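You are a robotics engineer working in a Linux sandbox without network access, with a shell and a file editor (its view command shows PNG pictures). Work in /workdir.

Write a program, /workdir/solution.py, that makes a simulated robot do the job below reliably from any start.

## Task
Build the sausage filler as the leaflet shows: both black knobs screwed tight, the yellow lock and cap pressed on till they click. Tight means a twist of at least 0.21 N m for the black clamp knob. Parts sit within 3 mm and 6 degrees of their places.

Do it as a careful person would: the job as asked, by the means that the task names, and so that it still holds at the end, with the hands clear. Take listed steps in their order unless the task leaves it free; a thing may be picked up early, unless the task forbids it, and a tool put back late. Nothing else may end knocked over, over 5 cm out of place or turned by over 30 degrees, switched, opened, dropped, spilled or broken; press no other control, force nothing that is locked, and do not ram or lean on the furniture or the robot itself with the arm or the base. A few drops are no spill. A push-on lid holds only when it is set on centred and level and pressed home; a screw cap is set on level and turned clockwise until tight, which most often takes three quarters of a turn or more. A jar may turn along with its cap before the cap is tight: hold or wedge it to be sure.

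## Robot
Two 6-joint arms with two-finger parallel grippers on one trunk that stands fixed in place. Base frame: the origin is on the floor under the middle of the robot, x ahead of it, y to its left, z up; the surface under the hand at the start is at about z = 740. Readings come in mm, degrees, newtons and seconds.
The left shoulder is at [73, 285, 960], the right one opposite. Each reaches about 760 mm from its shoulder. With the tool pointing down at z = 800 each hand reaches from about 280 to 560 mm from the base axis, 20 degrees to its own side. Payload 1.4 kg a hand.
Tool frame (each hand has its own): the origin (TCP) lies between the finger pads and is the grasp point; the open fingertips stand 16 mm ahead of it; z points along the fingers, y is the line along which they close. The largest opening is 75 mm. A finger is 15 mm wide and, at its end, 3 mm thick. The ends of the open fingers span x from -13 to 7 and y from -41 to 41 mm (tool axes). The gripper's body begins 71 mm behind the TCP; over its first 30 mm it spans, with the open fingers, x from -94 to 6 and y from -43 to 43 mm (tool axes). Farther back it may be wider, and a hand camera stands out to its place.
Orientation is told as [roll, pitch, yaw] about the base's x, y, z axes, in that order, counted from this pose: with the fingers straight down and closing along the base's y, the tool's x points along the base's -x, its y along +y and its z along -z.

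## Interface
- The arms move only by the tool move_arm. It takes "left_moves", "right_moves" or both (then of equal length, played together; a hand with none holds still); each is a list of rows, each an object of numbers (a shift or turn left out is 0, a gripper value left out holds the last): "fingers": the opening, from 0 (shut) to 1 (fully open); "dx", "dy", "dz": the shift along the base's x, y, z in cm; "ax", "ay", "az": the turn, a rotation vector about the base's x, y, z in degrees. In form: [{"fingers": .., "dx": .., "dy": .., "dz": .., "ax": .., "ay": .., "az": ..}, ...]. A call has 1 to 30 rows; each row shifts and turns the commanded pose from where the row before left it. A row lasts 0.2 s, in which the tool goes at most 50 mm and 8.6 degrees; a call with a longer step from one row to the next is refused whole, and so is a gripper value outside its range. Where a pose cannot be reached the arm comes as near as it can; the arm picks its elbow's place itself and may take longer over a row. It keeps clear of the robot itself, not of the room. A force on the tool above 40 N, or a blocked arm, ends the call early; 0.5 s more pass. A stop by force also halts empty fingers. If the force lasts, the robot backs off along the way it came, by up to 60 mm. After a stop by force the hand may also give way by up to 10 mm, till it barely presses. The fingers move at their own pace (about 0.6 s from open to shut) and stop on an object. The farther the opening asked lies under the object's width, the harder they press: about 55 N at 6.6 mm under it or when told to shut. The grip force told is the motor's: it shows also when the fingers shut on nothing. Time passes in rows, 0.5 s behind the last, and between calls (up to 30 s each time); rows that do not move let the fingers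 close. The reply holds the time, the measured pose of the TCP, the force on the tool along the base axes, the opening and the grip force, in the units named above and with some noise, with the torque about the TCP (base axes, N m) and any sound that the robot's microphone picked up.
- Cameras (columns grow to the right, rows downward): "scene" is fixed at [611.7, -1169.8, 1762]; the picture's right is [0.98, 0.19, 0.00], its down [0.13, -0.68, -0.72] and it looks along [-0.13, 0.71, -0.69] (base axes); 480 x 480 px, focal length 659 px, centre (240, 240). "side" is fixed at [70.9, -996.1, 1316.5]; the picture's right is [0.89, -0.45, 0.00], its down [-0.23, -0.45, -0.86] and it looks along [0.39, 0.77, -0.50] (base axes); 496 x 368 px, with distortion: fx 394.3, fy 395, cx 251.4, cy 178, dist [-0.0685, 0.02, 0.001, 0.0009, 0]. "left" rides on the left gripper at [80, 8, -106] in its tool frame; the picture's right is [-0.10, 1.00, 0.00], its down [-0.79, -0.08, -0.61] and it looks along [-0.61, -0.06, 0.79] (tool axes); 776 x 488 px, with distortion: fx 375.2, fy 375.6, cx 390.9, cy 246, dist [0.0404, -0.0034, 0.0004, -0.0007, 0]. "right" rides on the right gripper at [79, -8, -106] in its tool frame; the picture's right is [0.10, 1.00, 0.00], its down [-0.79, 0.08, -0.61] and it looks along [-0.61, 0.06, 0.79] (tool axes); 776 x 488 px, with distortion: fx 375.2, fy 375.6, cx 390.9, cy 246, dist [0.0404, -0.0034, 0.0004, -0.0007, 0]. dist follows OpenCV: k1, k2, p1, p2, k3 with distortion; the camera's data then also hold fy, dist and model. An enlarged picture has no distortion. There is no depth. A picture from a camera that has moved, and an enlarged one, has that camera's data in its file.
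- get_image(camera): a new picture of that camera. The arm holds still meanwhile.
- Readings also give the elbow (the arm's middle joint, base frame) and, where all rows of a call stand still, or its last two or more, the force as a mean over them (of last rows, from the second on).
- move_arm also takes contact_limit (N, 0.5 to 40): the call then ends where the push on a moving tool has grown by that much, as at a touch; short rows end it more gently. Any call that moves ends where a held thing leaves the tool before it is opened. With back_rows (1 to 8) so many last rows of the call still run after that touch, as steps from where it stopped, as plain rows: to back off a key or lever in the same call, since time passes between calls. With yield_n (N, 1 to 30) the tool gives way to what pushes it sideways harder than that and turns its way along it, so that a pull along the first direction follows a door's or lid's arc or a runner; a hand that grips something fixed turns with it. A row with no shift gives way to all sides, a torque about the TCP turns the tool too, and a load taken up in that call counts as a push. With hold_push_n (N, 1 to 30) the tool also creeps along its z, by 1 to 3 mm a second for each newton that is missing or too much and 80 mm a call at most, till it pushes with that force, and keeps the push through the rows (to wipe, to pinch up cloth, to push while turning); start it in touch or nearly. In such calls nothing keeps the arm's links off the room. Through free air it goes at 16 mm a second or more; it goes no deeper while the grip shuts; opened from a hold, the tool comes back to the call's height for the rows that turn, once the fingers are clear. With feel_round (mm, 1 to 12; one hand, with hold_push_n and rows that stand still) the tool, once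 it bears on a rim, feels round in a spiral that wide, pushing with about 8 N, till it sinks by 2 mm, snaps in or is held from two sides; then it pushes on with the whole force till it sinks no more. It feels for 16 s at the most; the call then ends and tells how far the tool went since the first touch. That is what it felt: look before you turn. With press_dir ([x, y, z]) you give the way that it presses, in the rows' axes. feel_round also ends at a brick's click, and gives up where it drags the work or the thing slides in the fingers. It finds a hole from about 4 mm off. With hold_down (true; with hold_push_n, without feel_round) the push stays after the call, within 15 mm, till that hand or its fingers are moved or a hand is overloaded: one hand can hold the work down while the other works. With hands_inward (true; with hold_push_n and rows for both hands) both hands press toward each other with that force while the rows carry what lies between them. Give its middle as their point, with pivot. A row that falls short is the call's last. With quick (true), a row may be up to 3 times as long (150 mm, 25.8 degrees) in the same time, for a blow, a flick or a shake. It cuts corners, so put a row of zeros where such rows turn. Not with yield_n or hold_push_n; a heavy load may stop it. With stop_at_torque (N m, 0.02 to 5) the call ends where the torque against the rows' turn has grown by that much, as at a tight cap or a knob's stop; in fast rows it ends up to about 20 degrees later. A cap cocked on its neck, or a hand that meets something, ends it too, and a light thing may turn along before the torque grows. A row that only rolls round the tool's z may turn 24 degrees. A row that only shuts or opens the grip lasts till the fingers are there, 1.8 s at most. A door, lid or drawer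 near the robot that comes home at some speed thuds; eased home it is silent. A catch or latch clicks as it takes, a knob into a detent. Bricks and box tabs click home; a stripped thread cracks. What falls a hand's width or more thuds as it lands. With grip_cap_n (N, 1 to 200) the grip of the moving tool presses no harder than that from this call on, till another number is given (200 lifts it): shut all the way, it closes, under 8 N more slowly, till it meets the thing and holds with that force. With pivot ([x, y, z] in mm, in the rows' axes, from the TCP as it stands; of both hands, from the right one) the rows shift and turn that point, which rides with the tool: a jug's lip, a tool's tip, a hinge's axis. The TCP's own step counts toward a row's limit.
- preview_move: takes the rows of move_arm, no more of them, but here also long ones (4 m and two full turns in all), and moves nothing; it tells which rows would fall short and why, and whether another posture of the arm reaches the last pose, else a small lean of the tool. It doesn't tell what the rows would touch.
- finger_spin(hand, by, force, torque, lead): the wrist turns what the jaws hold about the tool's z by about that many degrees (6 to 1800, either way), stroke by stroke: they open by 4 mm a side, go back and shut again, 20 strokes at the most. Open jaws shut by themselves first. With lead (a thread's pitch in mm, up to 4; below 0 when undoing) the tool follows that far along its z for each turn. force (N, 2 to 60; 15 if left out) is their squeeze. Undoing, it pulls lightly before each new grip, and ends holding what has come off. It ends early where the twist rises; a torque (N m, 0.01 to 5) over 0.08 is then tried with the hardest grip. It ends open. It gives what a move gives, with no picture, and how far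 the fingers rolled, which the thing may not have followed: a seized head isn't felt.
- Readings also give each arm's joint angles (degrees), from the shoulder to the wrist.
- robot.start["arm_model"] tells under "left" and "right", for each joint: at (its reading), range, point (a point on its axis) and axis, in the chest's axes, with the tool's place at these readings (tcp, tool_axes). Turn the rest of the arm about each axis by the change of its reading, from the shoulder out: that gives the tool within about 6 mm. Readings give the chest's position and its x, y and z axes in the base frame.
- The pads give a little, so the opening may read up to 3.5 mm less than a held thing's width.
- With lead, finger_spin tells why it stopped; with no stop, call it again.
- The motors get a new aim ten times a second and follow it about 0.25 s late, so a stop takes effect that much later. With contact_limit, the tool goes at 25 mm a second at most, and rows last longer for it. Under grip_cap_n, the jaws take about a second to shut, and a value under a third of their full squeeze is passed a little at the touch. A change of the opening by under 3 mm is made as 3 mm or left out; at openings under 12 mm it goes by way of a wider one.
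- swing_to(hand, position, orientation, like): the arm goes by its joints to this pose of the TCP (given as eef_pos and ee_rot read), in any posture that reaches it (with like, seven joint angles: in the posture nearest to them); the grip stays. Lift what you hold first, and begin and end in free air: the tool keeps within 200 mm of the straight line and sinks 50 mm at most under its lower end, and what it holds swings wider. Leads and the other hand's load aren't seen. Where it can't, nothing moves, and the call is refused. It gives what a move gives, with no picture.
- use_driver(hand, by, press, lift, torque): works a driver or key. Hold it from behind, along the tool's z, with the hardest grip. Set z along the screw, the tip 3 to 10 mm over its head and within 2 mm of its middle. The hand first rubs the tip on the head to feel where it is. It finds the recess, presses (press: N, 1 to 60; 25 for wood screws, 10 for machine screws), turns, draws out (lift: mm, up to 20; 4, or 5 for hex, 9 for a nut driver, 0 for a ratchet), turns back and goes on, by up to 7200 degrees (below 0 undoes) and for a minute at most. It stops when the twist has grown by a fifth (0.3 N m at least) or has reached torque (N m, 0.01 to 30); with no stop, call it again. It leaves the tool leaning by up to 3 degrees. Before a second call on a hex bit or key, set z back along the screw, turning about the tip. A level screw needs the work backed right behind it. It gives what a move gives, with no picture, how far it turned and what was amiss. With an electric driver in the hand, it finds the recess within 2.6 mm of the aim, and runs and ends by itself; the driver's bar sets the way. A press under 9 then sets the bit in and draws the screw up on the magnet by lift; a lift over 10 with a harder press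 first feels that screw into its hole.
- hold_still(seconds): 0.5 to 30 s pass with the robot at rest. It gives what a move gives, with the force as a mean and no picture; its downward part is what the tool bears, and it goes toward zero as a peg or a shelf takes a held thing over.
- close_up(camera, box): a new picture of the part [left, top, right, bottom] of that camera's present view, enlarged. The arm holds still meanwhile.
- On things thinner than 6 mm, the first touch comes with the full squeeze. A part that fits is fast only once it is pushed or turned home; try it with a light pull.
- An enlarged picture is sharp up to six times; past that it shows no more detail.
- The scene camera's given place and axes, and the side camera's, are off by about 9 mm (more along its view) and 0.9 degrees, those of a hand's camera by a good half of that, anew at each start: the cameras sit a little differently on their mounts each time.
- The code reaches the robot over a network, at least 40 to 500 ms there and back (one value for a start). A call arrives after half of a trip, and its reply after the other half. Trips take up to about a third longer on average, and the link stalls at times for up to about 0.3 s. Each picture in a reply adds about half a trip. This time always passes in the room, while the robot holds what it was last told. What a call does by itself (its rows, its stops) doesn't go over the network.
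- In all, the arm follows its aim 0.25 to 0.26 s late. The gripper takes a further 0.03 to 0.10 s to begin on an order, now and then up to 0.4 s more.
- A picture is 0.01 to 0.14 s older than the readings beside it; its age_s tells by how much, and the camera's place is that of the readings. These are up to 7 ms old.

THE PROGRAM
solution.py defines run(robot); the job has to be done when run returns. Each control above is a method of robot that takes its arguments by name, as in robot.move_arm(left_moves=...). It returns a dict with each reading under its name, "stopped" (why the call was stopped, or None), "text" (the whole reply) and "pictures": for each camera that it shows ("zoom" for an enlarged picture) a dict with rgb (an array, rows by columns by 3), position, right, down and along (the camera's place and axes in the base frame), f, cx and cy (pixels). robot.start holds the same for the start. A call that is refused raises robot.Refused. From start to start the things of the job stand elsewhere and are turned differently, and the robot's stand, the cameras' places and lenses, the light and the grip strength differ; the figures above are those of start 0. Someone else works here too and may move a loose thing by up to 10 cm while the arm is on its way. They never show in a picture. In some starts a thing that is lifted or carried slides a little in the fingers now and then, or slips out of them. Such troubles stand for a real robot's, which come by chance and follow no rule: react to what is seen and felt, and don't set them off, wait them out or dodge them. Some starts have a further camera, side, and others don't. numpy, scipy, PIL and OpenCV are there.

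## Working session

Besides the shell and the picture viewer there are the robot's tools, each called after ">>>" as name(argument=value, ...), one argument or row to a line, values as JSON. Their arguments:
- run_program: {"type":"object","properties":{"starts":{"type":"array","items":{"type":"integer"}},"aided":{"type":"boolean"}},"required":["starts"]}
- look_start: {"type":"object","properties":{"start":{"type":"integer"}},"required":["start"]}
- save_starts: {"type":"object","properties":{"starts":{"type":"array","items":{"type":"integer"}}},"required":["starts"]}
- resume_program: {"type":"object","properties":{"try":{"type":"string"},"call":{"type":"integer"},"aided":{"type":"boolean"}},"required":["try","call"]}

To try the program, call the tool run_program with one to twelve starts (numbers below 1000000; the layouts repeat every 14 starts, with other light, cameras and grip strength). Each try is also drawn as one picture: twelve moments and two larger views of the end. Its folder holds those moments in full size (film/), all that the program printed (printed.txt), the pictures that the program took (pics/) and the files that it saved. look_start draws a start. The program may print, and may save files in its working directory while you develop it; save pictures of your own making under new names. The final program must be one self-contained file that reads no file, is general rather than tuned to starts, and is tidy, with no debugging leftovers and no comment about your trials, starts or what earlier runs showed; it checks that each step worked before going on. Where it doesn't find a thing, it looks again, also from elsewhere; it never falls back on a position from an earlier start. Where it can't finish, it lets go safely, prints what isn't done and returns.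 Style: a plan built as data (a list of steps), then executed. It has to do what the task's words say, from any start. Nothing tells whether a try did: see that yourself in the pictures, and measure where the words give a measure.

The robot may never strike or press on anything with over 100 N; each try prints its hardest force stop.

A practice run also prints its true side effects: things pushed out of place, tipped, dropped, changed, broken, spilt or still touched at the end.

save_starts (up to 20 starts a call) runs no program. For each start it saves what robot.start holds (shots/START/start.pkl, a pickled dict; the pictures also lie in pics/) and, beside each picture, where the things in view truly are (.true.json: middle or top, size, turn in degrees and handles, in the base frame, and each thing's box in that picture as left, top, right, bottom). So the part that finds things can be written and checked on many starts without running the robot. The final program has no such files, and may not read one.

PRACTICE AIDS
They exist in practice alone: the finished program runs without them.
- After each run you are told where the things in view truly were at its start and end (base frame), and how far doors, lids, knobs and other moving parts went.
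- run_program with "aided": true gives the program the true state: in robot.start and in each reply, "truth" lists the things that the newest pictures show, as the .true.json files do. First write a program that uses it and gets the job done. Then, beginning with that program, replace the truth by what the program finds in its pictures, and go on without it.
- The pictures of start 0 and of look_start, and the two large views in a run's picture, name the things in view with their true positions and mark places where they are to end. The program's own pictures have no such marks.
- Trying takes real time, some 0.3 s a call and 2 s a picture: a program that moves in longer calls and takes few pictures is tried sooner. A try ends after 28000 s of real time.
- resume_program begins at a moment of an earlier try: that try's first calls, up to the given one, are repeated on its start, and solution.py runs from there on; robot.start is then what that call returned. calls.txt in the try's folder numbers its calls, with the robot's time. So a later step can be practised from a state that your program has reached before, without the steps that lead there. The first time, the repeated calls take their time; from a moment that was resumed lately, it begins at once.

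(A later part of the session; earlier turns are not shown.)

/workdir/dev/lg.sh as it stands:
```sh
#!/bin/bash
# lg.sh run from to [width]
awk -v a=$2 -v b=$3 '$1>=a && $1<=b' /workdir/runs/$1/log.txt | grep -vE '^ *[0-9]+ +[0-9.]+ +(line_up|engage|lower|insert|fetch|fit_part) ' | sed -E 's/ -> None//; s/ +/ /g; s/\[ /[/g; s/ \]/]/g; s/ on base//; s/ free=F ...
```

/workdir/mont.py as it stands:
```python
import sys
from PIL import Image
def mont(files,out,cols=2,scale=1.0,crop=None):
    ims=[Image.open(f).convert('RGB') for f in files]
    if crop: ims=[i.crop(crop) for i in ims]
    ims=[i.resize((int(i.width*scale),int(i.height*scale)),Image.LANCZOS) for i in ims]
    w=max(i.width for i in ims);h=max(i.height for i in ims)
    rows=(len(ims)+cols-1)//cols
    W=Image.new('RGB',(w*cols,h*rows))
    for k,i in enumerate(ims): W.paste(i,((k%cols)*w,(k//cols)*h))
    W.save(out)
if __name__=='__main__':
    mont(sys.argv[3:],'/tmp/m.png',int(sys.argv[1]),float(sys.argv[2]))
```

View /tmp/m.png

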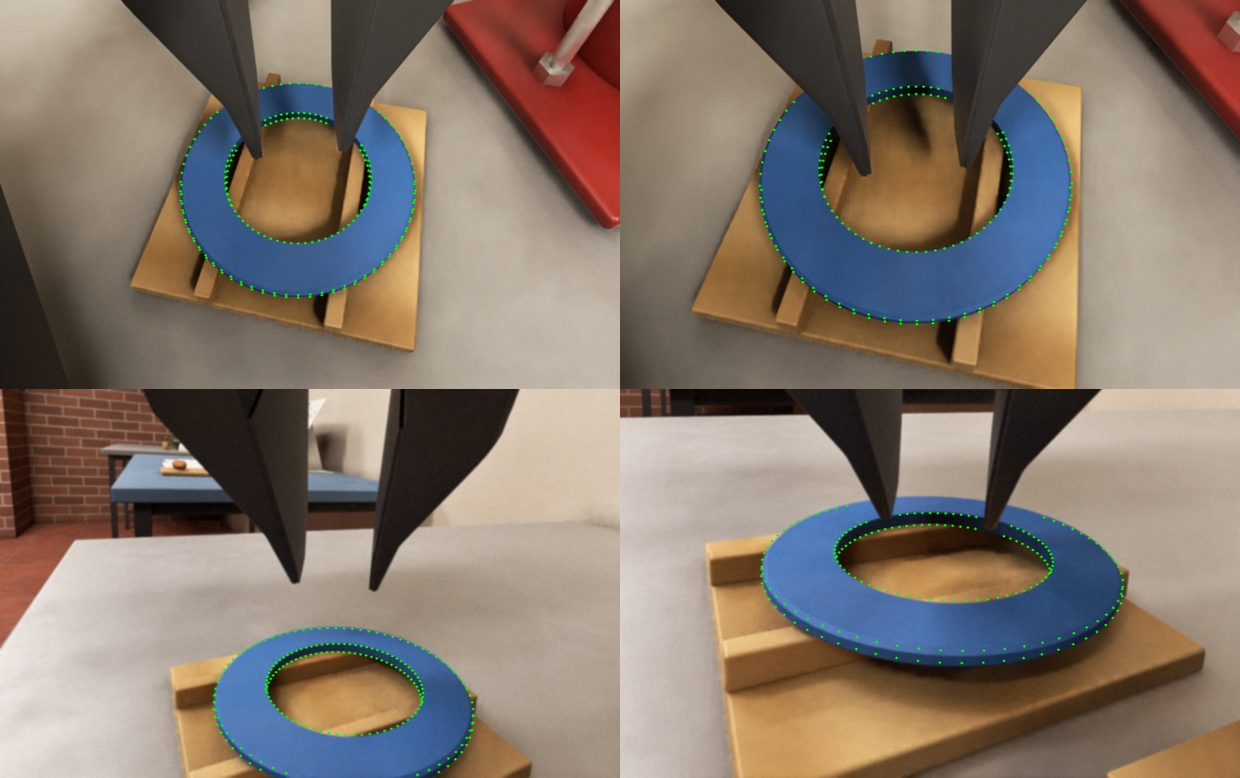

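```bash
cd /workdir && for r in 031_start10 031_start13 031_start8 040_start5; do echo == $r; n=$(grep "left the tool" runs/$r/log.txt | head -1 | awk '{print $1}'); dev/lg.sh $r $((n-4)) $((n+1)) 230 | tail -7; done; dev/lg.sh 040_start5 244 315 150 | grep -vE "settle|glide" | tail -32
```

```text
== 031_start10
 88 248.6 drive right [-40 -5.1 97.4 81.7 90.5 -25] -> True q [-40 -5 98 82 90 -25] F [1 1 -3]
 89 254.5 drive left [19.4 29.9 133.5 -45.3 68.8 -10.4] -> True q [20 30 133 -46 69 -10] F [1 0 4]
 90 257.9 glide left [507.1 65.6 828.1] 8 -> True miss [-2 -2.4 -0.9 0.1 0.4 -0.4] F [-5 3 2]
 91 260.8 ! move_arm {'grip_cap_n': 15} 
 92 265 MOVED sausage filler base [514.0, -11.0, 841] [496.0, -1.0, 841]
 92 265 ! move_arm {} stopped in row 14 (left hand): the held thing left the tool; the commanded pose is now the measured one
 93 266.8 glide left [389 54.4 790.1] -> True miss [-0.1 -0.1 0 -0 0 0.1] F [0 0 1]
== 031_start13
 89 212.1 drive right [-40 -5.1 97.4 81.7 90.5 -25] -> True q [-40 -5 97 82 90 -25] F [5 -3 3]
 90 218.6 drive left [31.4 36.5 120.4 -40.6 90 0.5] -> True q [31 37 120 -40 90 0] F [0 -0 4]
 91 221.9 glide left [548.6 4.9 828.1] 8 -> True miss [-1.3 1.3 -1.8 0 0.2 0.3] F [-7 4 2]
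 92 224.5 ! move_arm {'grip_cap_n': 15} 
 93 227.9 ! move_arm {} stopped in row 12 (left hand): the held thing left the tool; the commanded pose is now the measured one
 94 229.4 glide left [431.2 -44.8 795.5] -> True miss [0 -0 0.1 -0 -0 -0] F [-1 0 -0]
== 031_start8
 89 225.7 drive left [-40 -5.1 97.4 81.7 90.5 -25] -> True q [-40 -5 98 82 90 -26] F [-0 -2 -4]
 90 231.2 drive right [7.2 35.3 119.9 -31.7 52.4 -21.7] -> True q [7 35 119 -31 52 -22] F [1 -1 3]
 91 234.1 glide right [555.7 -125.6 828.1] 8 -> True miss [0.6 -0.5 0.3 -0.2 -0.3 -0.2] F [-6 -2 2]
 92 237.2 ! move_arm {'grip_cap_n': 15} 
 93 241.8 MOVED sausage filler base [532.0, -52.0, 841] [510.0, -58.0, 841]
 93 241.8 ! move_arm {} stopped in row 17 (right hand): the held thing left the tool; the commanded pose is now the measured one
 94 243.3 glide right [426.6 -109.2 792] -> True miss [-0.1 0 0.1 0 -0 0] F [1 0 0]
== 040_start5
 90 217 glide left [500.6 315.5 843.9] 7 force=[-5.8 2.3 0] -> True miss [-1.1 -11.2 1.7 -0.4 1.4 0.1] F [13 -2 -0]
 91 220.4 MOVED sausage filler base [529.0, 251.0, 841] [499.0, 270.0, 841]
 91 220.4 glide left [445.8 337 843.9] 7 force=[-5.1 2 0] -> True miss [-0.8 0.5 1.7 -0.4 1.2 3.2] F [15 -3 -2]
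 92 223.2 MOVED sausage filler base [499.0, 270.0, 841] [482.0, 281.0, 841]
 92 223.2 ! move_arm {} stopped in row 9 (left hand): the held thing left the tool; the commanded pose is now the measured one
 92 223.2 glide left [391.1 358.6 843.9] 7 force=[-5.3 2.1 0] -> False miss [23.9 -5.7 28.3 -1 -7 0.6] F [1 -0 0]
 93 224.6 glide left [367.3 364.3 815.6] -> True miss [-0.1 0 0 0 -0 0] F [0 0 0]
 273 573.7 =look_round base err [-0.6 2.3 0 0 0 -0] at [442.8 269.1] yaw -17 lacks ['blue ring', 'washer']
 273 573.7 left_at_work fit_part blue ring
 275 590.9 drive left [6.4 28.1 101.7 42.7 106.1 63.3] -> True q [7 28 102 43 106 64] F [-1 0 3]
 276 597.6 drive right [40.9 34 58.4 57.6 69.7 -56.2] -> True q [40 32 60 57 69 -57] F [-8 -5 -4]
 276 597.6 watch left [0 0 67.1] 26 right
 280 597.6 compare left blue ring [0 0 59] -> True sup 0.81/1923 0.42/428 true [-353.4 131.6 2] relerr [353.3 -131.6 52.7] base [0.6 3.5 -0.3 0.1] til
 281 597.6 bring fit_part blue ring
 281 597.6 uncover Kind(name='blue ring', shape=<<run_path>.Shape object at 0x7
 282 606 drive right [-40 -5.1 97.4 81.7 90.5 -25] -> True q [-40 -4 96 82 91 -24] F [4 -3 4]
 283 612 drive left [-40 -5.1 97.4 81.7 90.5 -25] -> True q [-40 -5 97 82 91 -25] F [4 2 3]
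 283 612 look_round
 306 645.8 =look_round base err [-0.8 2.8 0 0 0 0] at [442.7 269.5] yaw -17 lacks ['blue ring', 'washer']
 306 645.8 park piston .
 306 645.8 take piston Move(left tilt 10->10 cost 1.6)
 308 660.5 drive left [-37.7 3.1 117.8 49.7 88.3 -11.3] -> True q [-38 3 118 50 88 -11] F [-0 -1 2]
 309 660.5 sight left piston  16 -> True sup 0.61/206 err [-0.9 4.2 2.4] est [-217.2 144.6 91.4] true [-216.8 143.1 89] tilt 0.0/0 yaw 20.1/-10.0
 309 660.5 =take -> False opening 56.2
 309 660.5 take piston Move(left tilt 10->10 cost 1.6)
 310 663.5 drive left [-37.2 3.3 117.6 50 87.3 -16.9] -> True q [-37 3 118 50 88 -17] F [-6 -3 -1]
 311 663.5 sight left piston  16 -> True sup 0.54/187 err [-0.8 3.7 2.3] est [-217 144.1 91.3] true [-216.8 143.1 89] tilt 0.0/0 yaw 41.1/-10.0
 311 663.5 =take -> False opening 56.2
 311 663.5 take piston Move(left tilt 10->10 cost 1.5)
 312 667.7 drive left [-37.8 3.2 117.6 49.6 90.8 3.2] -> True q [-38 3 118 49 91 3] F [-1 0 3]
 313 667.7 sight left piston  16 -> True sup 0.60/197 err [-1.5 5.1 3] est [-218.1 145.2 92] true [-216.8 143.1 89] tilt 0.0/0 yaw 33.7/-10.0
 313 667.7 =take -> False opening 56.2
 313 667.7 take piston Move(left tilt 10->10 cost 1.6)
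 314 670.7 drive left [-38.4 3.3 117.6 49.7 92 10.1] -> True q [-38 3 118 50 92 10] F [-4 -4 -3]
 315 670.7 sight left piston  16 -> True sup 0.51/191 err [-1 5 1.3] est [-217.6 145.4 90.3] true [-216.8 143.1 89] tilt 0.0/0 yaw -5.5/-10.0
 315 670.7 =take -> False opening 56.2
 315 670.7 !!!! Setback: the piston cannot be moved park < uncover < fetch < bring < fit_part < do
 315 670.7 #### FAILED fit part (blue ring)
 315 670.7 #### checkpoint before step 6 cpu 99
```

```bash
cd /workdir && sed -n 1,242p src/d_vision.py; sed -n 1,100p src/k_scene.py
```

```text
# ---------------------------------------------------------------- pictures and model fitting

def camera_pose(picture):
    axes = np.array([picture["right"], picture["down"], picture["along"]], float).T
    u, _, vt = np.linalg.svd(axes)
    return pose(u @ vt, picture["position"])


class View:
    """One picture without distortion, and the camera that took it."""

    def __init__(self, picture, camera):
        self.camera = camera
        self.focal = np.array([picture["f"], picture.get("fy", picture["f"])], float)
        self.centre = np.array([picture["cx"], picture["cy"]], float) - 0.5
        rgb = np.ascontiguousarray(picture["rgb"], np.uint8)
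        self.size = np.array(rgb.shape[1::-1])
        self.clear = np.ones(rgb.shape[:2], bool)
        if picture.get("dist") is not None:
            maps = cv2.initUndistortRectifyMap(self.lens, np.array(picture["dist"], float), None, self.lens,
                                               rgb.shape[1::-1], cv2.CV_32FC1)
            rgb = cv2.remap(rgb, *maps, cv2.INTER_LINEAR, borderMode=cv2.BORDER_REPLICATE)
            self.clear = cv2.remap(self.clear.astype(np.uint8), *maps, cv2.INTER_NEAREST) > 0
        self.tone = cv2.GaussianBlur(np.log(rgb.astype(np.float32) + 25), (0, 0), 0.8)
        few = self.tone[::8, ::8].reshape(-1, 3)
        plain = (np.ptp(few, axis=1) < 0.4) & (few.mean(1) > 4.55)
        self.grey = np.median(few[plain], 0) if plain.sum() > 50 else np.full(3, 5.0, np.float32)

    @property
    def lens(self):
        return np.array([[self.focal[0], 0, self.centre[0]], [0, self.focal[1], self.centre[1]], [0, 0, 1]])

    def screen(self, bodies):
        """Marks the pixels that these bodies, the camera's own hand, take up."""
        pixels = np.stack(np.meshgrid(*(np.arange(1.5, n, 4) for n in self.size)), -1)
        far = self.eye + 400 * self.rays(pixels.reshape(-1, 2))
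        hidden = np.any([body.hides(self.eye, far) for body in bodies], 0).reshape(pixels.shape[:2])
        hidden = cv2.dilate(hidden.astype(np.uint8), np.ones((3, 3)))
        self.clear &= cv2.resize(hidden, self.clear.shape[::-1], interpolation=cv2.INTER_NEAREST) == 0

    @property
    def eye(self):
        return self.camera.at[:3, 3]

    def project(self, points):
        """Pixels and depths of points."""
        local = carry(inverse(self.camera.at), points)
        depth = np.maximum(local[..., 2], 1e-3)
        return local[..., :2] / depth[..., None] * self.focal + self.centre, depth

    def rays(self, pixels):
        flat = (np.asarray(pixels, float) - self.centre) / self.focal
        return np.concatenate([flat, np.ones_like(flat[..., :1])], -1) @ self.camera.at[:3, :3].T

    def covers(self, pixels, border=3):
        inside = ((pixels >= border) & (pixels <= self.size - 1 - border)).all(-1)
        cells = np.where(inside[..., None], pixels, 0).astype(int)
        return inside & self.clear[cells[..., 1], cells[..., 0]]

    def sees(self, points, bodies=()):
        pixels, depth = self.project(points)
        seen = self.covers(pixels) & (depth > 20)
        for body in bodies:
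            if seen.any() and self.looks_past(body, points[seen]):
                seen[seen] = ~body.hides(self.eye, points[seen])
        return seen

    def looks_past(self, body, points):
        rays, offset = points - self.eye, body.middle - self.eye
        t = np.clip(rays @ offset / (rays ** 2).sum(1), 0, 1)
        return (np.linalg.norm(t[:, None] * rays - offset, axis=1) < body.shape.reach).any()


def sample(image, pixels):
    pixels = pixels.astype(np.float32)
    return cv2.remap(image, pixels[..., 0], pixels[..., 1], cv2.INTER_LINEAR, borderMode=cv2.BORDER_REPLICATE)


class Trace:
    """The edges of one body that one view shows, and the picture's edges near them."""

    def __init__(self, view, body, bodies):
        self.view, self.body = view, body
        contours = body.shape.contours(carry(inverse(body.at), view.eye))
        self.total = len(contours)
        self.contours = contours[view.sees(carry(body.at, contours[:, :3]), bodies)]

    def project(self):
        """Points in space, their pixels and depths, and the edges' normals in the picture."""
        points = carry(self.body.at, self.contours[:, :3])
        pixels, depth = self.view.project(points)
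        along = self.view.project(points + 0.1 * self.contours[:, 3:6] @ self.body.at[:3, :3].T)[0] - pixels
        along /= np.linalg.norm(along, axis=1, keepdims=True) + 1e-9
        return points, pixels, depth, np.c_[-along[:, 1], along[:, 0]]

    def search(self, reach):
        """Finds the strongest few edges within reach (mm) across each point."""
        _, pixels, depth, normals = self.project()
        self.scale = self.view.focal[0] / depth
        span = int(np.clip(reach * np.median(self.scale), 2, 60)) + 2
        strip = pixels[:, None] + np.arange(-span, span + 1)[None, :, None] * normals[:, None]
        beside = normals[:, None, ::-1] * (1.5, -1.5)
        tone = sum(sample(self.view.tone, strip + k * beside) for k in (-1, 0, 1)) / 3
        slope = np.linalg.norm(tone[:, 2:] - tone[:, :-2], axis=2) / 2
        slope *= self.view.covers(strip[:, 1:-1], 2)
        before, here, after = slope[:, :-2], slope[:, 1:-1], slope[:, 2:]
        peaks = np.where((here > before) & (here >= after) & (here > 0.012), here, 0)
        best = np.argsort(-peaks, axis=1)[:, :4]
        before, here, after, self.strength = (np.take_along_axis(a, best, 1) for a in (before, here, after, peaks))
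        offset = best - span + 2 + 0.5 * (after - before) / np.maximum(2 * here - before - after, 1e-6)
        self.found = pixels[:, None] + offset[..., None] * normals[:, None]

    def misfit(self, width):
        """For each point: its miss (mm), the miss's rate with a shift of the point, and its weight."""
        points, pixels, depth, normals = self.project()
        miss = ((self.found - pixels[:, None]) * normals[:, None]).sum(2) / self.scale[:, None]
        width = np.maximum(width, 0.8 / self.scale)[:, None]
        merit = np.minimum(self.strength, 0.15) ** 0.7 * np.exp(-0.5 * (miss / width) ** 2)
        best = merit.argmax(1)[:, None]
        miss, strength = (np.take_along_axis(a, best, 1)[:, 0] for a in (miss, self.strength))
        weight = np.minimum(strength / 0.04, 1) * np.maximum(1 - (miss / (2.5 * width[:, 0])) ** 2, 0) ** 2
        flat = (pixels - self.view.centre) / self.view.focal
        rate = np.c_[normals, -(normals * flat).sum(1)] @ self.view.camera.at[:3, :3].T
        return points, miss, rate, weight


def fit(views, bodies, others=(), reaches=(3, 1.5, 0.7)):
    """Moves the bodies and cameras that have slack till the bodies' edges lie on the pictures'.

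    Gives for each body the share of its edges in view that were found, and how many those are.
    """
    free = [b for b in dict.fromkeys([*bodies, *(v.camera for v in views)]) if b.slack is not None]
    starts = [b.at for b in free]
    stiffness = np.concatenate([1 / np.array(b.slack, float) ** 2 for b in free] or [np.zeros(0)])
    traces = []
    for reach in reaches:
        traces = [Trace(view, body, (*bodies, *others)) for view in views for body in bodies]
        traces = [trace for trace in traces if len(trace.contours) > 3]
        for trace in traces:
            trace.search(reach)
        for width in (0.6 * reach, 0.4 * reach, 0.3 * reach) if free else ():
            lhs = np.diag(stiffness)
            rhs = stiffness * np.concatenate([between(b.at, start) for b, start in zip(free, starts)])
            for trace in traces:
                points, miss, rate, weight = trace.misfit(width)
                rows = np.zeros((len(miss), 6 * len(free)))
                for mover, sign in ((trace.body, 1), (trace.view.camera, -1)):
                    if mover in free:
                        k = 6 * free.index(mover)
                        rows[:, k:k + 6] = sign * np.c_[rate, np.radians(np.cross(points - mover.at[:3, 3], rate))]
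                weight *= 30 / (30 + len(miss)) / ((0.4 * width) ** 2 + (0.7 / trace.scale) ** 2 + 0.15 ** 2)
                lhs += rows.T @ (weight[:, None] * rows)
                rhs += rows.T @ (weight * miss)
            for body, step in zip(free, np.linalg.solve(lhs, rhs).reshape(-1, 6)):
                body.at = nudged(body.at, step)
    support = []
    for body in bodies:
        weights = [trace.misfit(0.3)[3] for trace in traces if trace.body is body]
        weights = np.concatenate(weights) if weights else np.zeros(0)
        support.append((float(weights.sum() / max(len(weights), 1)), len(weights)))
    return support


def slide(view, body, others, reach, step=None):
    """The shifts across the line of sight that best lay the body's edges on the picture's, best first."""
    trace = Trace(view, body, (body, *others))
    if len(trace.contours) < 8:
        return [np.zeros(3)]
    _, pixels, depth, normals = trace.project()
    scale = view.focal[0] / np.median(depth)
    step = step or max(reach / 16, 1 / scale)
    soft = cv2.GaussianBlur(view.tone, (0, 0), max(0.5 * step * scale, 0.5))
    slopes = np.dstack([cv2.Sobel(soft, -1, 1, 0), cv2.Sobel(soft, -1, 0, 1)]) * np.float32(step * scale / 8)
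    ticks = np.arange(-int(reach / step), int(reach / step) + 1) * step
    grid = np.stack(np.meshgrid(ticks, ticks), -1)
    every = slice(None, None, len(pixels) // 200 + 1)
    spots = pixels[every] + grid.reshape(-1, 1, 2) * scale
    normals = normals[every].astype(np.float32)
    across, down = sample(slopes[..., :3], spots), sample(slopes[..., 3:], spots)
    right = np.linalg.norm(across * normals[:, :1] + down * normals[:, 1:], axis=2)
    wrong = np.linalg.norm(down * normals[:, :1] - across * normals[:, 1:], axis=2)
    score = (np.sqrt(np.clip(right - wrong, 0, 0.25)) * view.covers(spots)).mean(1).reshape(grid.shape[:2])
    score = score.astype(np.float32)
    peaks = np.argwhere(score == cv2.dilate(score, np.ones((3, 3))))
    peaks = sorted(peaks.tolist(), key=lambda at: -score[at[0], at[1]])[:4]
    return [view.camera.at[:3, :2] @ grid[row, column] for row, column in peaks]



def hue_mask(view, hue):
    """Which pixels have that colour, with the table's grey taken as neutral."""
    red, green, blue = cv2.split(np.log((np.exp(view.tone) - 17) / (np.exp(view.grey) - 17)))
    warm, mellow = red - green, green - blue
    tint = np.maximum(np.abs(warm), np.abs(mellow))
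    tests = {"red": lambda: (warm > 0.75) & (warm > 3 * mellow),
             "blue": lambda: warm + mellow < -0.4,
             "yellow": lambda: mellow - 1.2 * warm > 0.32,
             "wood": lambda: (mellow > 0.18) & (warm > 0.25 * mellow) & (warm < 0.9 * mellow),
             "black": lambda: (tint < 0.25) & (green < -0.65),
             "white": lambda: (tint < 0.2) & (green > -0.6),
             "grey": lambda: (tint < 0.15) & (green > -0.9)}
    return view.clear & tests[hue]()


def from_above(view, image, level, corner, size, step):
    """A picture laid flat on a level: columns run along x, rows along y."""
    ground = np.array([[step, 0, corner[0]], [0, step, corner[1]], [0, 0, level], [0, 0, 1]], float)
    return cv2.warpPerspective(image, view.lens @ inverse(view.camera.at)[:3] @ ground, tuple(size),
                               flags=cv2.INTER_LINEAR | cv2.WARP_INVERSE_MAP)


def scan(view, shape, mask, stances, spot, reach, step):
    """Slides a shape, in each of its stances, over the table round a spot. Gives (score, pose) of the best fits."""
    level = np.median(carry(stances[0], shape.contours(np.array([0, 0, 1e3]))[:, :3])[:, 2])
    half, rim = int(reach / step), int(1.5 * shape.reach / step) + 4
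    ground = (level, np.subtract(spot, (half + rim) * step), (2 * (half + rim) + 1,) * 2, step)
    mask = from_above(view, mask, *ground)
    if mask.sum() * step ** 2 < 60:
        return []
    tone = cv2.GaussianBlur(from_above(view, view.tone, *ground), (0, 0), 0.6)
    across, down = cv2.Sobel(tone, -1, 1, 0) / 8, cv2.Sobel(tone, -1, 0, 1) / 8
    field = np.dstack([(across ** 2 - down ** 2).sum(2), 2 * (across * down).sum(2)])
    inside = cv2.erode(from_above(view, view.clear.astype(np.uint8), *ground), np.ones((5, 5)))
    field *= (cv2.dilate(mask, np.ones((3, 3))) * inside / (np.linalg.norm(field, axis=2) + 0.03 ** 2))[..., None]
    field = cv2.GaussianBlur(field, (0, 0), 0.7)
    found = []
    for stance in stances:
        at = shift(*spot) @ stance
        eye = carry(inverse(at), view.eye)
        contours = shape.contours(eye)
        contours = contours[~shape.hides(eye, contours[:, :3])]
        points = carry(at, np.stack([contours[:, :3], contours[:, :3] + 0.1 * contours[:, 3:6]]))
        flat = view.eye + (points - view.eye) * ((level - view.eye[2]) / (points[..., 2:] - view.eye[2]))
        angle = 2 * np.arctan2(*(flat[1] - flat[0]).T[1::-1])
        cells = np.rint((flat[0, :, :2] - spot) / step).astype(int) + rim
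        keep = ((cells >= 0) & (cells <= 2 * rim)).all(1)
        stencil = np.zeros((2 * rim + 1, 2 * rim + 1, 2), np.float32)
        np.add.at(stencil, (cells[keep, 1], cells[keep, 0]), -np.c_[np.cos(angle), np.sin(angle)][keep])
        score = cv2.matchTemplate(field, stencil, cv2.TM_CCORR) / max(keep.sum(), 20)
        for row, column in np.argwhere((score == cv2.dilate(score, np.ones((9, 9)))) & (score > 0.12)):
            found.append((float(score[row, column]), shift((column - half) * step, (row - half) * step) @ at))
    return sorted(found, key=lambda item: -item[0])


# ---------------------------------------------------------------- what stands where

CELL, CORNER, CELLS = 4.0, np.array([100.0, -800.0]), (225, 400)
GROUND = np.dstack([*np.meshgrid(*(low + CELL * np.arange(n) for low, n in zip(CORNER, CELLS))),
                    np.full(CELLS[::-1], TABLE)])


def on_map(image, points):
    cells = np.rint((np.asarray(points)[..., :2] - CORNER) / CELL).astype(int).clip(0, np.subtract(CELLS, 1))
    return image[cells[..., 1], cells[..., 0]]


def morph(mask, operation, size):
    disc = cv2.getStructuringElement(cv2.MORPH_ELLIPSE, (size, size))
    return cv2.morphologyEx(mask.astype(np.uint8), operation, disc) > 0


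def floor_maps(shots):
    """For each cell of the table: how far the pictures agree that it is bare, and that it bears wood."""
    bare, wood, seen = np.zeros((3, *CELLS[::-1]))
    for shot in shots:
        view = view_of(shot)
        edges = cv2.morphologyEx(cv2.GaussianBlur(view.tone[..., 1], (0, 0), 1), cv2.MORPH_GRADIENT, np.ones((3, 3)))
        plain = morph(hue_mask(view, "grey") & (edges < 0.065), cv2.MORPH_OPEN, 7)
        weight = (view.project(GROUND)[1] > 50) * (300 / np.linalg.norm(GROUND - view.eye, axis=2)) ** 3
        for total, mask, level in ((bare, plain, 0), (wood, hue_mask(view, "wood"), 7), (seen, view.clear, 0)):
            total += weight * from_above(view, mask.astype(np.float32), TABLE + level, CORNER, CELLS, CELL)
    return bare / (seen + 1e-3), wood / (seen + 1e-3)


def table_top(bare):
    """The cells of the table: the hull of the largest bare patch."""
    patches = cv2.findContours(morph(bare > 0.6, cv2.MORPH_OPEN, 7).astype(np.uint8), cv2.RETR_EXTERNAL,
                               cv2.CHAIN_APPROX_SIMPLE)[0]
    hull = cv2.convexHull(max(patches, key=cv2.contourArea))
    return cv2.fillConvexPoly(np.zeros(bare.shape, np.uint8), hull, 1) > 0


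def find_leaflet(bare):
    """The leaflet: a straight foot with bare table before it and print behind it."""
    dark, reach, best = (1 - bare).astype(np.float32), 64, (-1, None)
    offsets = np.dstack(np.meshgrid(*[CELL * np.arange(-reach, reach + 1)] * 2))
    for yaw in range(-70, 71, 2):
        depth, along = np.moveaxis(offsets @ turn("z", yaw)[:2, :2], 2, 0)
        strips = [((depth > low) & (depth < high) & (np.abs(along) < 210)).astype(np.float32)
                  for low, high in ((-24, -10), (-4, 4), (10, 110))]
        before, foot, behind = (cv2.filter2D(dark, -1, strip / strip.sum()) for strip in strips)
        score = (foot - before) * np.minimum(np.minimum(behind, 0.9 - behind), 0.3)
        row, column = np.unravel_index(score.argmax(), score.shape)
        if score[row, column] > best[0]:
            best = (score[row, column], shift(*GROUND[row, column]) @ turn("z", yaw))
    return Body(LEAFLET, best[1])


class Part(Body):
    """A part of the filler. Once built in, it has a place on the base and a seat, where it was seen to sit."""

    def __init__(self, kind, at):
        super().__init__(kind.shape, at)
        self.kind, self.stance, self.place, self.seat = kind, at, None, None

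    def lay(self, at):
        """Puts the part there and turns it that way, but as high and as upright as its stance has it."""
        spin = (at @ inverse(self.stance))[:2, :2]
        self.at = turn("z", bearing((spin[0, 0] + spin[1, 1], spin[1, 0] - spin[0, 1]))) @ self.stance
        self.at[:2, 3] = at[:2, 3]


def judge(view, mask, kind, at, others, play=5.0):
    """Fits a lying part to a view. Gives the edges' support, the share of the part in view, and the pose."""
    body = Body(kind.shape, at, (play, play, 0.7, 1, 1, 6))
    skin = carry(at, kind.shape.skin[:150])
    share = view.sees(skin, others).mean()
    if share < 0.4:
        return 0.0, 0.0, at
    support = fit([view], [body], others, (play, 2.5, 1.2))[0][0]
    skin = carry(body.at @ inverse(at), skin)
    pixels = view.project(skin[view.sees(skin, (body, *others))])[0].astype(int)
    hue = mask[pixels[:, 1], pixels[:, 0]].mean() if len(pixels) else 0.0
    return support * min(hue / 0.55, 1), share, body.at


def spot_parts(view, mask, kind, stances, spot, reach, others, least=0.2):
    """The poses round a spot at which one view may show such a part, with their support."""
    found, tried = [], []
    step = float(np.clip(kind.shape.reach / 12, 1.5, 3))
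    for score, at in scan(view, kind.shape, mask.astype(np.uint8), stances, spot, reach, step)[:40]:
        if len(tried) < 3 and score > least and all(norm(between(at, old) * (1, 1, 1, .3, .3, .3)) > 12 for old in tried):
            tried.append(at)
            least = max(least, 0.7 * score)
            support, _, at = judge(view, mask, kind, at, others)
            found.append((support, at))
    return [item for item in found if item[0] > 0.45]


def lying(kind, level):
    return shift(z=TABLE + level) @ kind.yaws @ kind.lying
```

```bash
cd /workdir && rm -rf /tmp/src_bak4 && cp -r src /tmp/src_bak4 && grep -n "def spaced" -A4 src/a_geometry.py; grep -E "compare .* (blue ring|barrel|washer|red bridge|black knob|piston) \[[^]]*\] ->" runs/040_start{0,10}/log.txt | sed -E 's/ +/ /g; s/runs.040_start//; s/.log.txt//; s/base \[[^]]*\]//' | cut -c1-170; cat dev/sub.py; grep -n "plan_press\|press_poses" src/*.py dev/mock.py
```

```text
0: 307 631.9 compare left blue ring [ 0. 0. 67.1] -> True sup 0.81/1552 0.82/611 true [ 3.1 -0.6 85. ] relerr [-0.3 0.3 -0.2]  tilt 0.3/0 yaw -74.8/-95
0: 323 651.0 compare left blue ring [-0. -0. 59.] -> True sup 0.84/1767 0.83/504 true [-0.2 0.8 57. ] relerr [-0.4 -0.2 -0.3]  tilt 0.3/0 yaw -75.1/-95
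0: 345 699.5 compare left barrel [ 0. 0. 67.1] -> True sup 0.79/1079 0.86/272 true [ -4.1 -0.5 137. ] relerr [-0.5 0.6 -1.3]  tilt 0.5/1 yaw -0.3/159
0: 367 728.0 compare left barrel [ 0. -0. 169.1] -> True sup 0.71/704 0.83/348 true [ 0.3 -0. 114. ] relerr [-0.7 -0.7 0.3]  tilt 0.7/1 yaw 0.3/160
0: 390 776.0 compare left piston [ 0. 0. 169.1] -> True sup 0.77/603 0.30/500 true [ 3.1 -0.6 269. ] relerr [-1.2 -1.3 0.9]  tilt 0.9/6 yaw -0.1/78
0: 419 826.0 compare left piston [ 0. 0. 237.6] -> True sup 0.84/650 0.43/203 true [ -1. 0.3 148. ] relerr [ 0.3 1.8 -1.1]  tilt 1.7/0 yaw -0.9/78
0: 439 871.4 compare right red bridge [ 0. 0. 238.2] -> True sup 0.63/587 0.93/604 true [ 1.4 -1.7 255. ] relerr [-0.6 1.4 1. ]  tilt 0.8/1 yaw 0.3/1
0: 494 946.9 compare right red bridge [ -0. 0. 178.7] -> True sup 0.64/733 0.82/452 true [ 0.9 -0.9 174. ] relerr [-0.8 -0.5 0.3]  tilt 0.8/1 yaw -0.2/1
0: 513 988.6 compare right washer [ 72.1 0. 203. ] -> True sup 0.66/743 0.81/245 true [ 74.2 3.8 220. ] relerr [ 0.4 -0.9 -0.6]  tilt 0.4/1 yaw 59.9/128
0: 542 1026.6 compare right washer [ 72.1 -0. 182.9] -> True sup 0.66/736 0.92/340 true [ 72.2 1.3 181. ] relerr [-0.1 -2. 0.3]  tilt 0.8/1 yaw 60.0/129
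0: 559 1064.2 compare right washer [-72.1 0. 203. ] -> True sup 0.71/1806 0.84/220 true [-69. 0.3 217. ] relerr [-0.9 -0.2 -0.5]  tilt 0.6/0 yaw 75.0/-128
0: 587 1101.3 compare right washer [-72.1 0. 182.9] -> True sup 0.72/1750 0.92/342 true [-71.2 0. 182. ] relerr [-0.8 0.2 -0.3]  tilt 0.4/1 yaw 75.0/-128
0: 604 1137.4 compare right black knob [ 72.1 0. 203. ] -> True sup 0.72/1069 0.91/255 true [ 71.7 5.8 226. ] relerr [ 0.2 -0.9 1.2]  tilt 0.7/0 yaw 60.9/47
0: 627 1169.0 compare right black knob [ 72.1 -0. 204. ] -> True sup 0.70/854 0.91/486 true [ 72.7 0.5 199. ] relerr [-0.4 -1.8 1.8]  tilt 0.2/0 yaw 60.1/46
0: 880 1762.3 compare right black knob [-72.1 0. 203. ] -> True sup 0.67/2203 0.92/237 true [-72.7 -3.3 221. ] relerr [-0.5 0.3 2.6]  tilt 0.6/0 yaw 75.1/-97
0: 895 1781.7 compare right black knob [-72.1 0. 204. ] -> True sup 0.65/2005 0.92/474 true [-72.1 -0.5 199. ] relerr [-0.1 0.2 2.5]  tilt 0.4/0 yaw 74.9/-98
10: 301 772.8 compare left blue ring [ 0. 0. 67.1] -> True sup 0.83/1340 0.83/561 true [-4.3 -2.4 83. ] relerr [ 0.2 0.5 -0.6]  tilt 0.2/0 yaw -74.9/134
10: 342 842.3 compare left blue ring [-0. 0. 59.] -> True sup 0.84/1600 0.86/553 true [-0.9 1.3 57. ] relerr [ 0.3 -0.8 -0.1]  tilt 0.3/0 yaw -75.1/134
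10: 360 889.0 compare left barrel [ 0. 0. 67.1] -> True sup 0.79/1158 0.91/352 true [ 0.9 0.3 138. ] relerr [ 0.2 -0.1 -0.1]  tilt 0.5/0 yaw -59.7/-173
10: 376 913.9 compare left barrel [ 0. 0. 169.1] -> True sup 0.77/835 0.91/389 true [ -0.9 1.3 114. ] relerr [ 0.6 -0.9 -0. ]  tilt 0.0/0 yaw -60.2/-173
10: 401 977.5 compare left piston [ 0. 0. 169.1] -> True sup 0.74/634 0.71/380 true [ -0.3 8. 267. ] relerr [-1.1 0.3 1.2]  tilt 0.2/0 yaw -179.7/0
10: 454 1073.7 compare left piston [ 0. -0. 237.6] -> True sup 0.73/678 0.53/158 true [ 0.3 -0.5 148. ] relerr [ 2.4 -1.1 1.3]  tilt 2.3/0 yaw 174.9/1
10: 476 1129.6 compare right red bridge [ 0. 0. 238.2] -> True sup 0.50/513 0.83/570 true [ -7.5 1.9 255. ] relerr [-1. -1.2 -0.7]  tilt 1.2/2 yaw 1.0/-180
def sub(f,a,b):
    f='/workdir/'+f; s=open(f).read(); assert s.count(a)==1,(f,s.count(a),a); open(f,'w').write(s.replace(a,b))
def swap(f,a,z,b):
    """replace from marker a up to (not including) marker z"""
    f='/workdir/'+f; s=open(f).read(); assert s.count(a)==1,(f,s.count(a),a); i=s.index(a); j=len(s) if z is None else s.index(z,i+1); open(f,'w').write(s[:i]+b+s[j:])
src/l_planning.py:310:def press_poses(top, tilts=(8, 14, 20, 27, 35)):
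src/l_planning.py:322:def plan_press(arms, part, obstacles):
src/l_planning.py:324:    tools = press_poses(carry(part.at, (0, 0, part.shape.high[2])))
src/l_planning.py:393:            ways = [(tool, 0, 15, 0) for tool in press_poses(top, (14,))]
src/m_skills.py:617:        arm, tool = plan_press(self.arms, part, self.scene.obstacles(part))
```

```bash
cd /workdir && dev/lg.sh 040_start0 367 419 200 | grep -E "sight|compare|take|engage|dip" | sed -E 's/dq \[[^]]*\] //; s/<<run.*>>?//' | cut -c1-175; ls runs/040_start0/ov | sed -n '/^03[789]/p' | tr '\n' ' '; python3 mont.py 1 0.75 runs/040_start0/ov/0390_cmp.jpg
```

```text
 367 728 compare left barrel [0 -0 169.1] -> True sup 0.71/704 0.83/348 true [0.3 -0 114] relerr [-0.7 -0.7 0.3] base [3.3 -3.3 0.4 0.1] tilt 0.7/1 yaw 0.3/160
 367 728 take piston Move(left tilt 34->34 cost 3.2)
 372 746.6 sight left piston  16 -> True sup 0.57/108 err [-5 4.6 -0.9] est [14.9 435.4 88.8] true [25.3 433.5 89] tilt 0.0/0 yaw -103.7/65.0
 372 746.6 =take -> False opening 56.1
 372 746.6 take piston Move(left tilt 34->34 cost 3.3)
 374 748.7 sight left piston  16 -> True sup 0.48/112 err [-4.7 5.8 0.5] est [14.5 436.5 90.2] true [25.3 433.5 89] tilt 0.0/0 yaw -14.2/65.0
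 376 751.6 sight left piston  5 -> False sup 0.35/274 err [-4.7 5.8 0.5] est [14.5 436.5 90.2] true [25.3 433.5 89] tilt 0.0/0 yaw -14.2/65.0
 383 763 sight_held left 6 -> True sup 0.57/124 open 13.3 err [-4.9 4.6 -0.2] tilt 3.9
 383 763 =take -> True opening 13.3
 385 769.4 sight_held left 8 -> True sup 0.61/123 open 13.3 err [-2.3 1.7 -0.1] tilt 0.8
 388 776 sight_held left 4  True sup 0.60/123 open 13.3 err [-2.6 1 0.3] tilt 0.5
 390 776 compare left piston [0 0 169.1] -> True sup 0.77/603 0.30/500 true [3.1 -0.6 269] relerr [-1.2 -1.3 0.9] base [-0.5 1.4 -0.6 0.2] tilt 0.9/6 yaw -0.1/78
 396 785.7 sight_held left 4  True sup 0.67/122 open 13.3 err [3.8 -1.8 1.8] tilt 4.4
 398 785.7 compare left piston [0 0 169.1] barrel -> True sup 0.78/378 0.73/495 0.85/206 true [1.7 -0.3 263] relerr [-0.5 -2.2 1.5] base [5.6 -0.9 0.3 0.5] tilt 4.8/5 yaw -0.3
 404 801.3 dip miss [-1.4 1.4 1.3 0.4 0.1 0] F [-1 0 -1]
 404 801.3 =engage -> [-0.5 0.1 59.1] offset [0.5 -0.4 102.7 -0.6 0.5 0.1]
 419 826 compare left piston [0 0 237.6] -> True sup 0.84/650 0.43/203 true [-1 0.3 148] relerr [0.3 1.8 -1.1] base [3.2 -2.9 0.4 1.1] tilt 1.7/0 yaw -0.9/78
 419 826 take red bridge Move(right tilt 26->26 cost 4.8)
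0372_sight.jpg 0374_sight.jpg 0376_sight.jpg 0383_held.jpg 0385_held.jpg 0388_held.jpg 0390_cmp.jpg 0396_held.jpg 0398_cmp.jpg 
```

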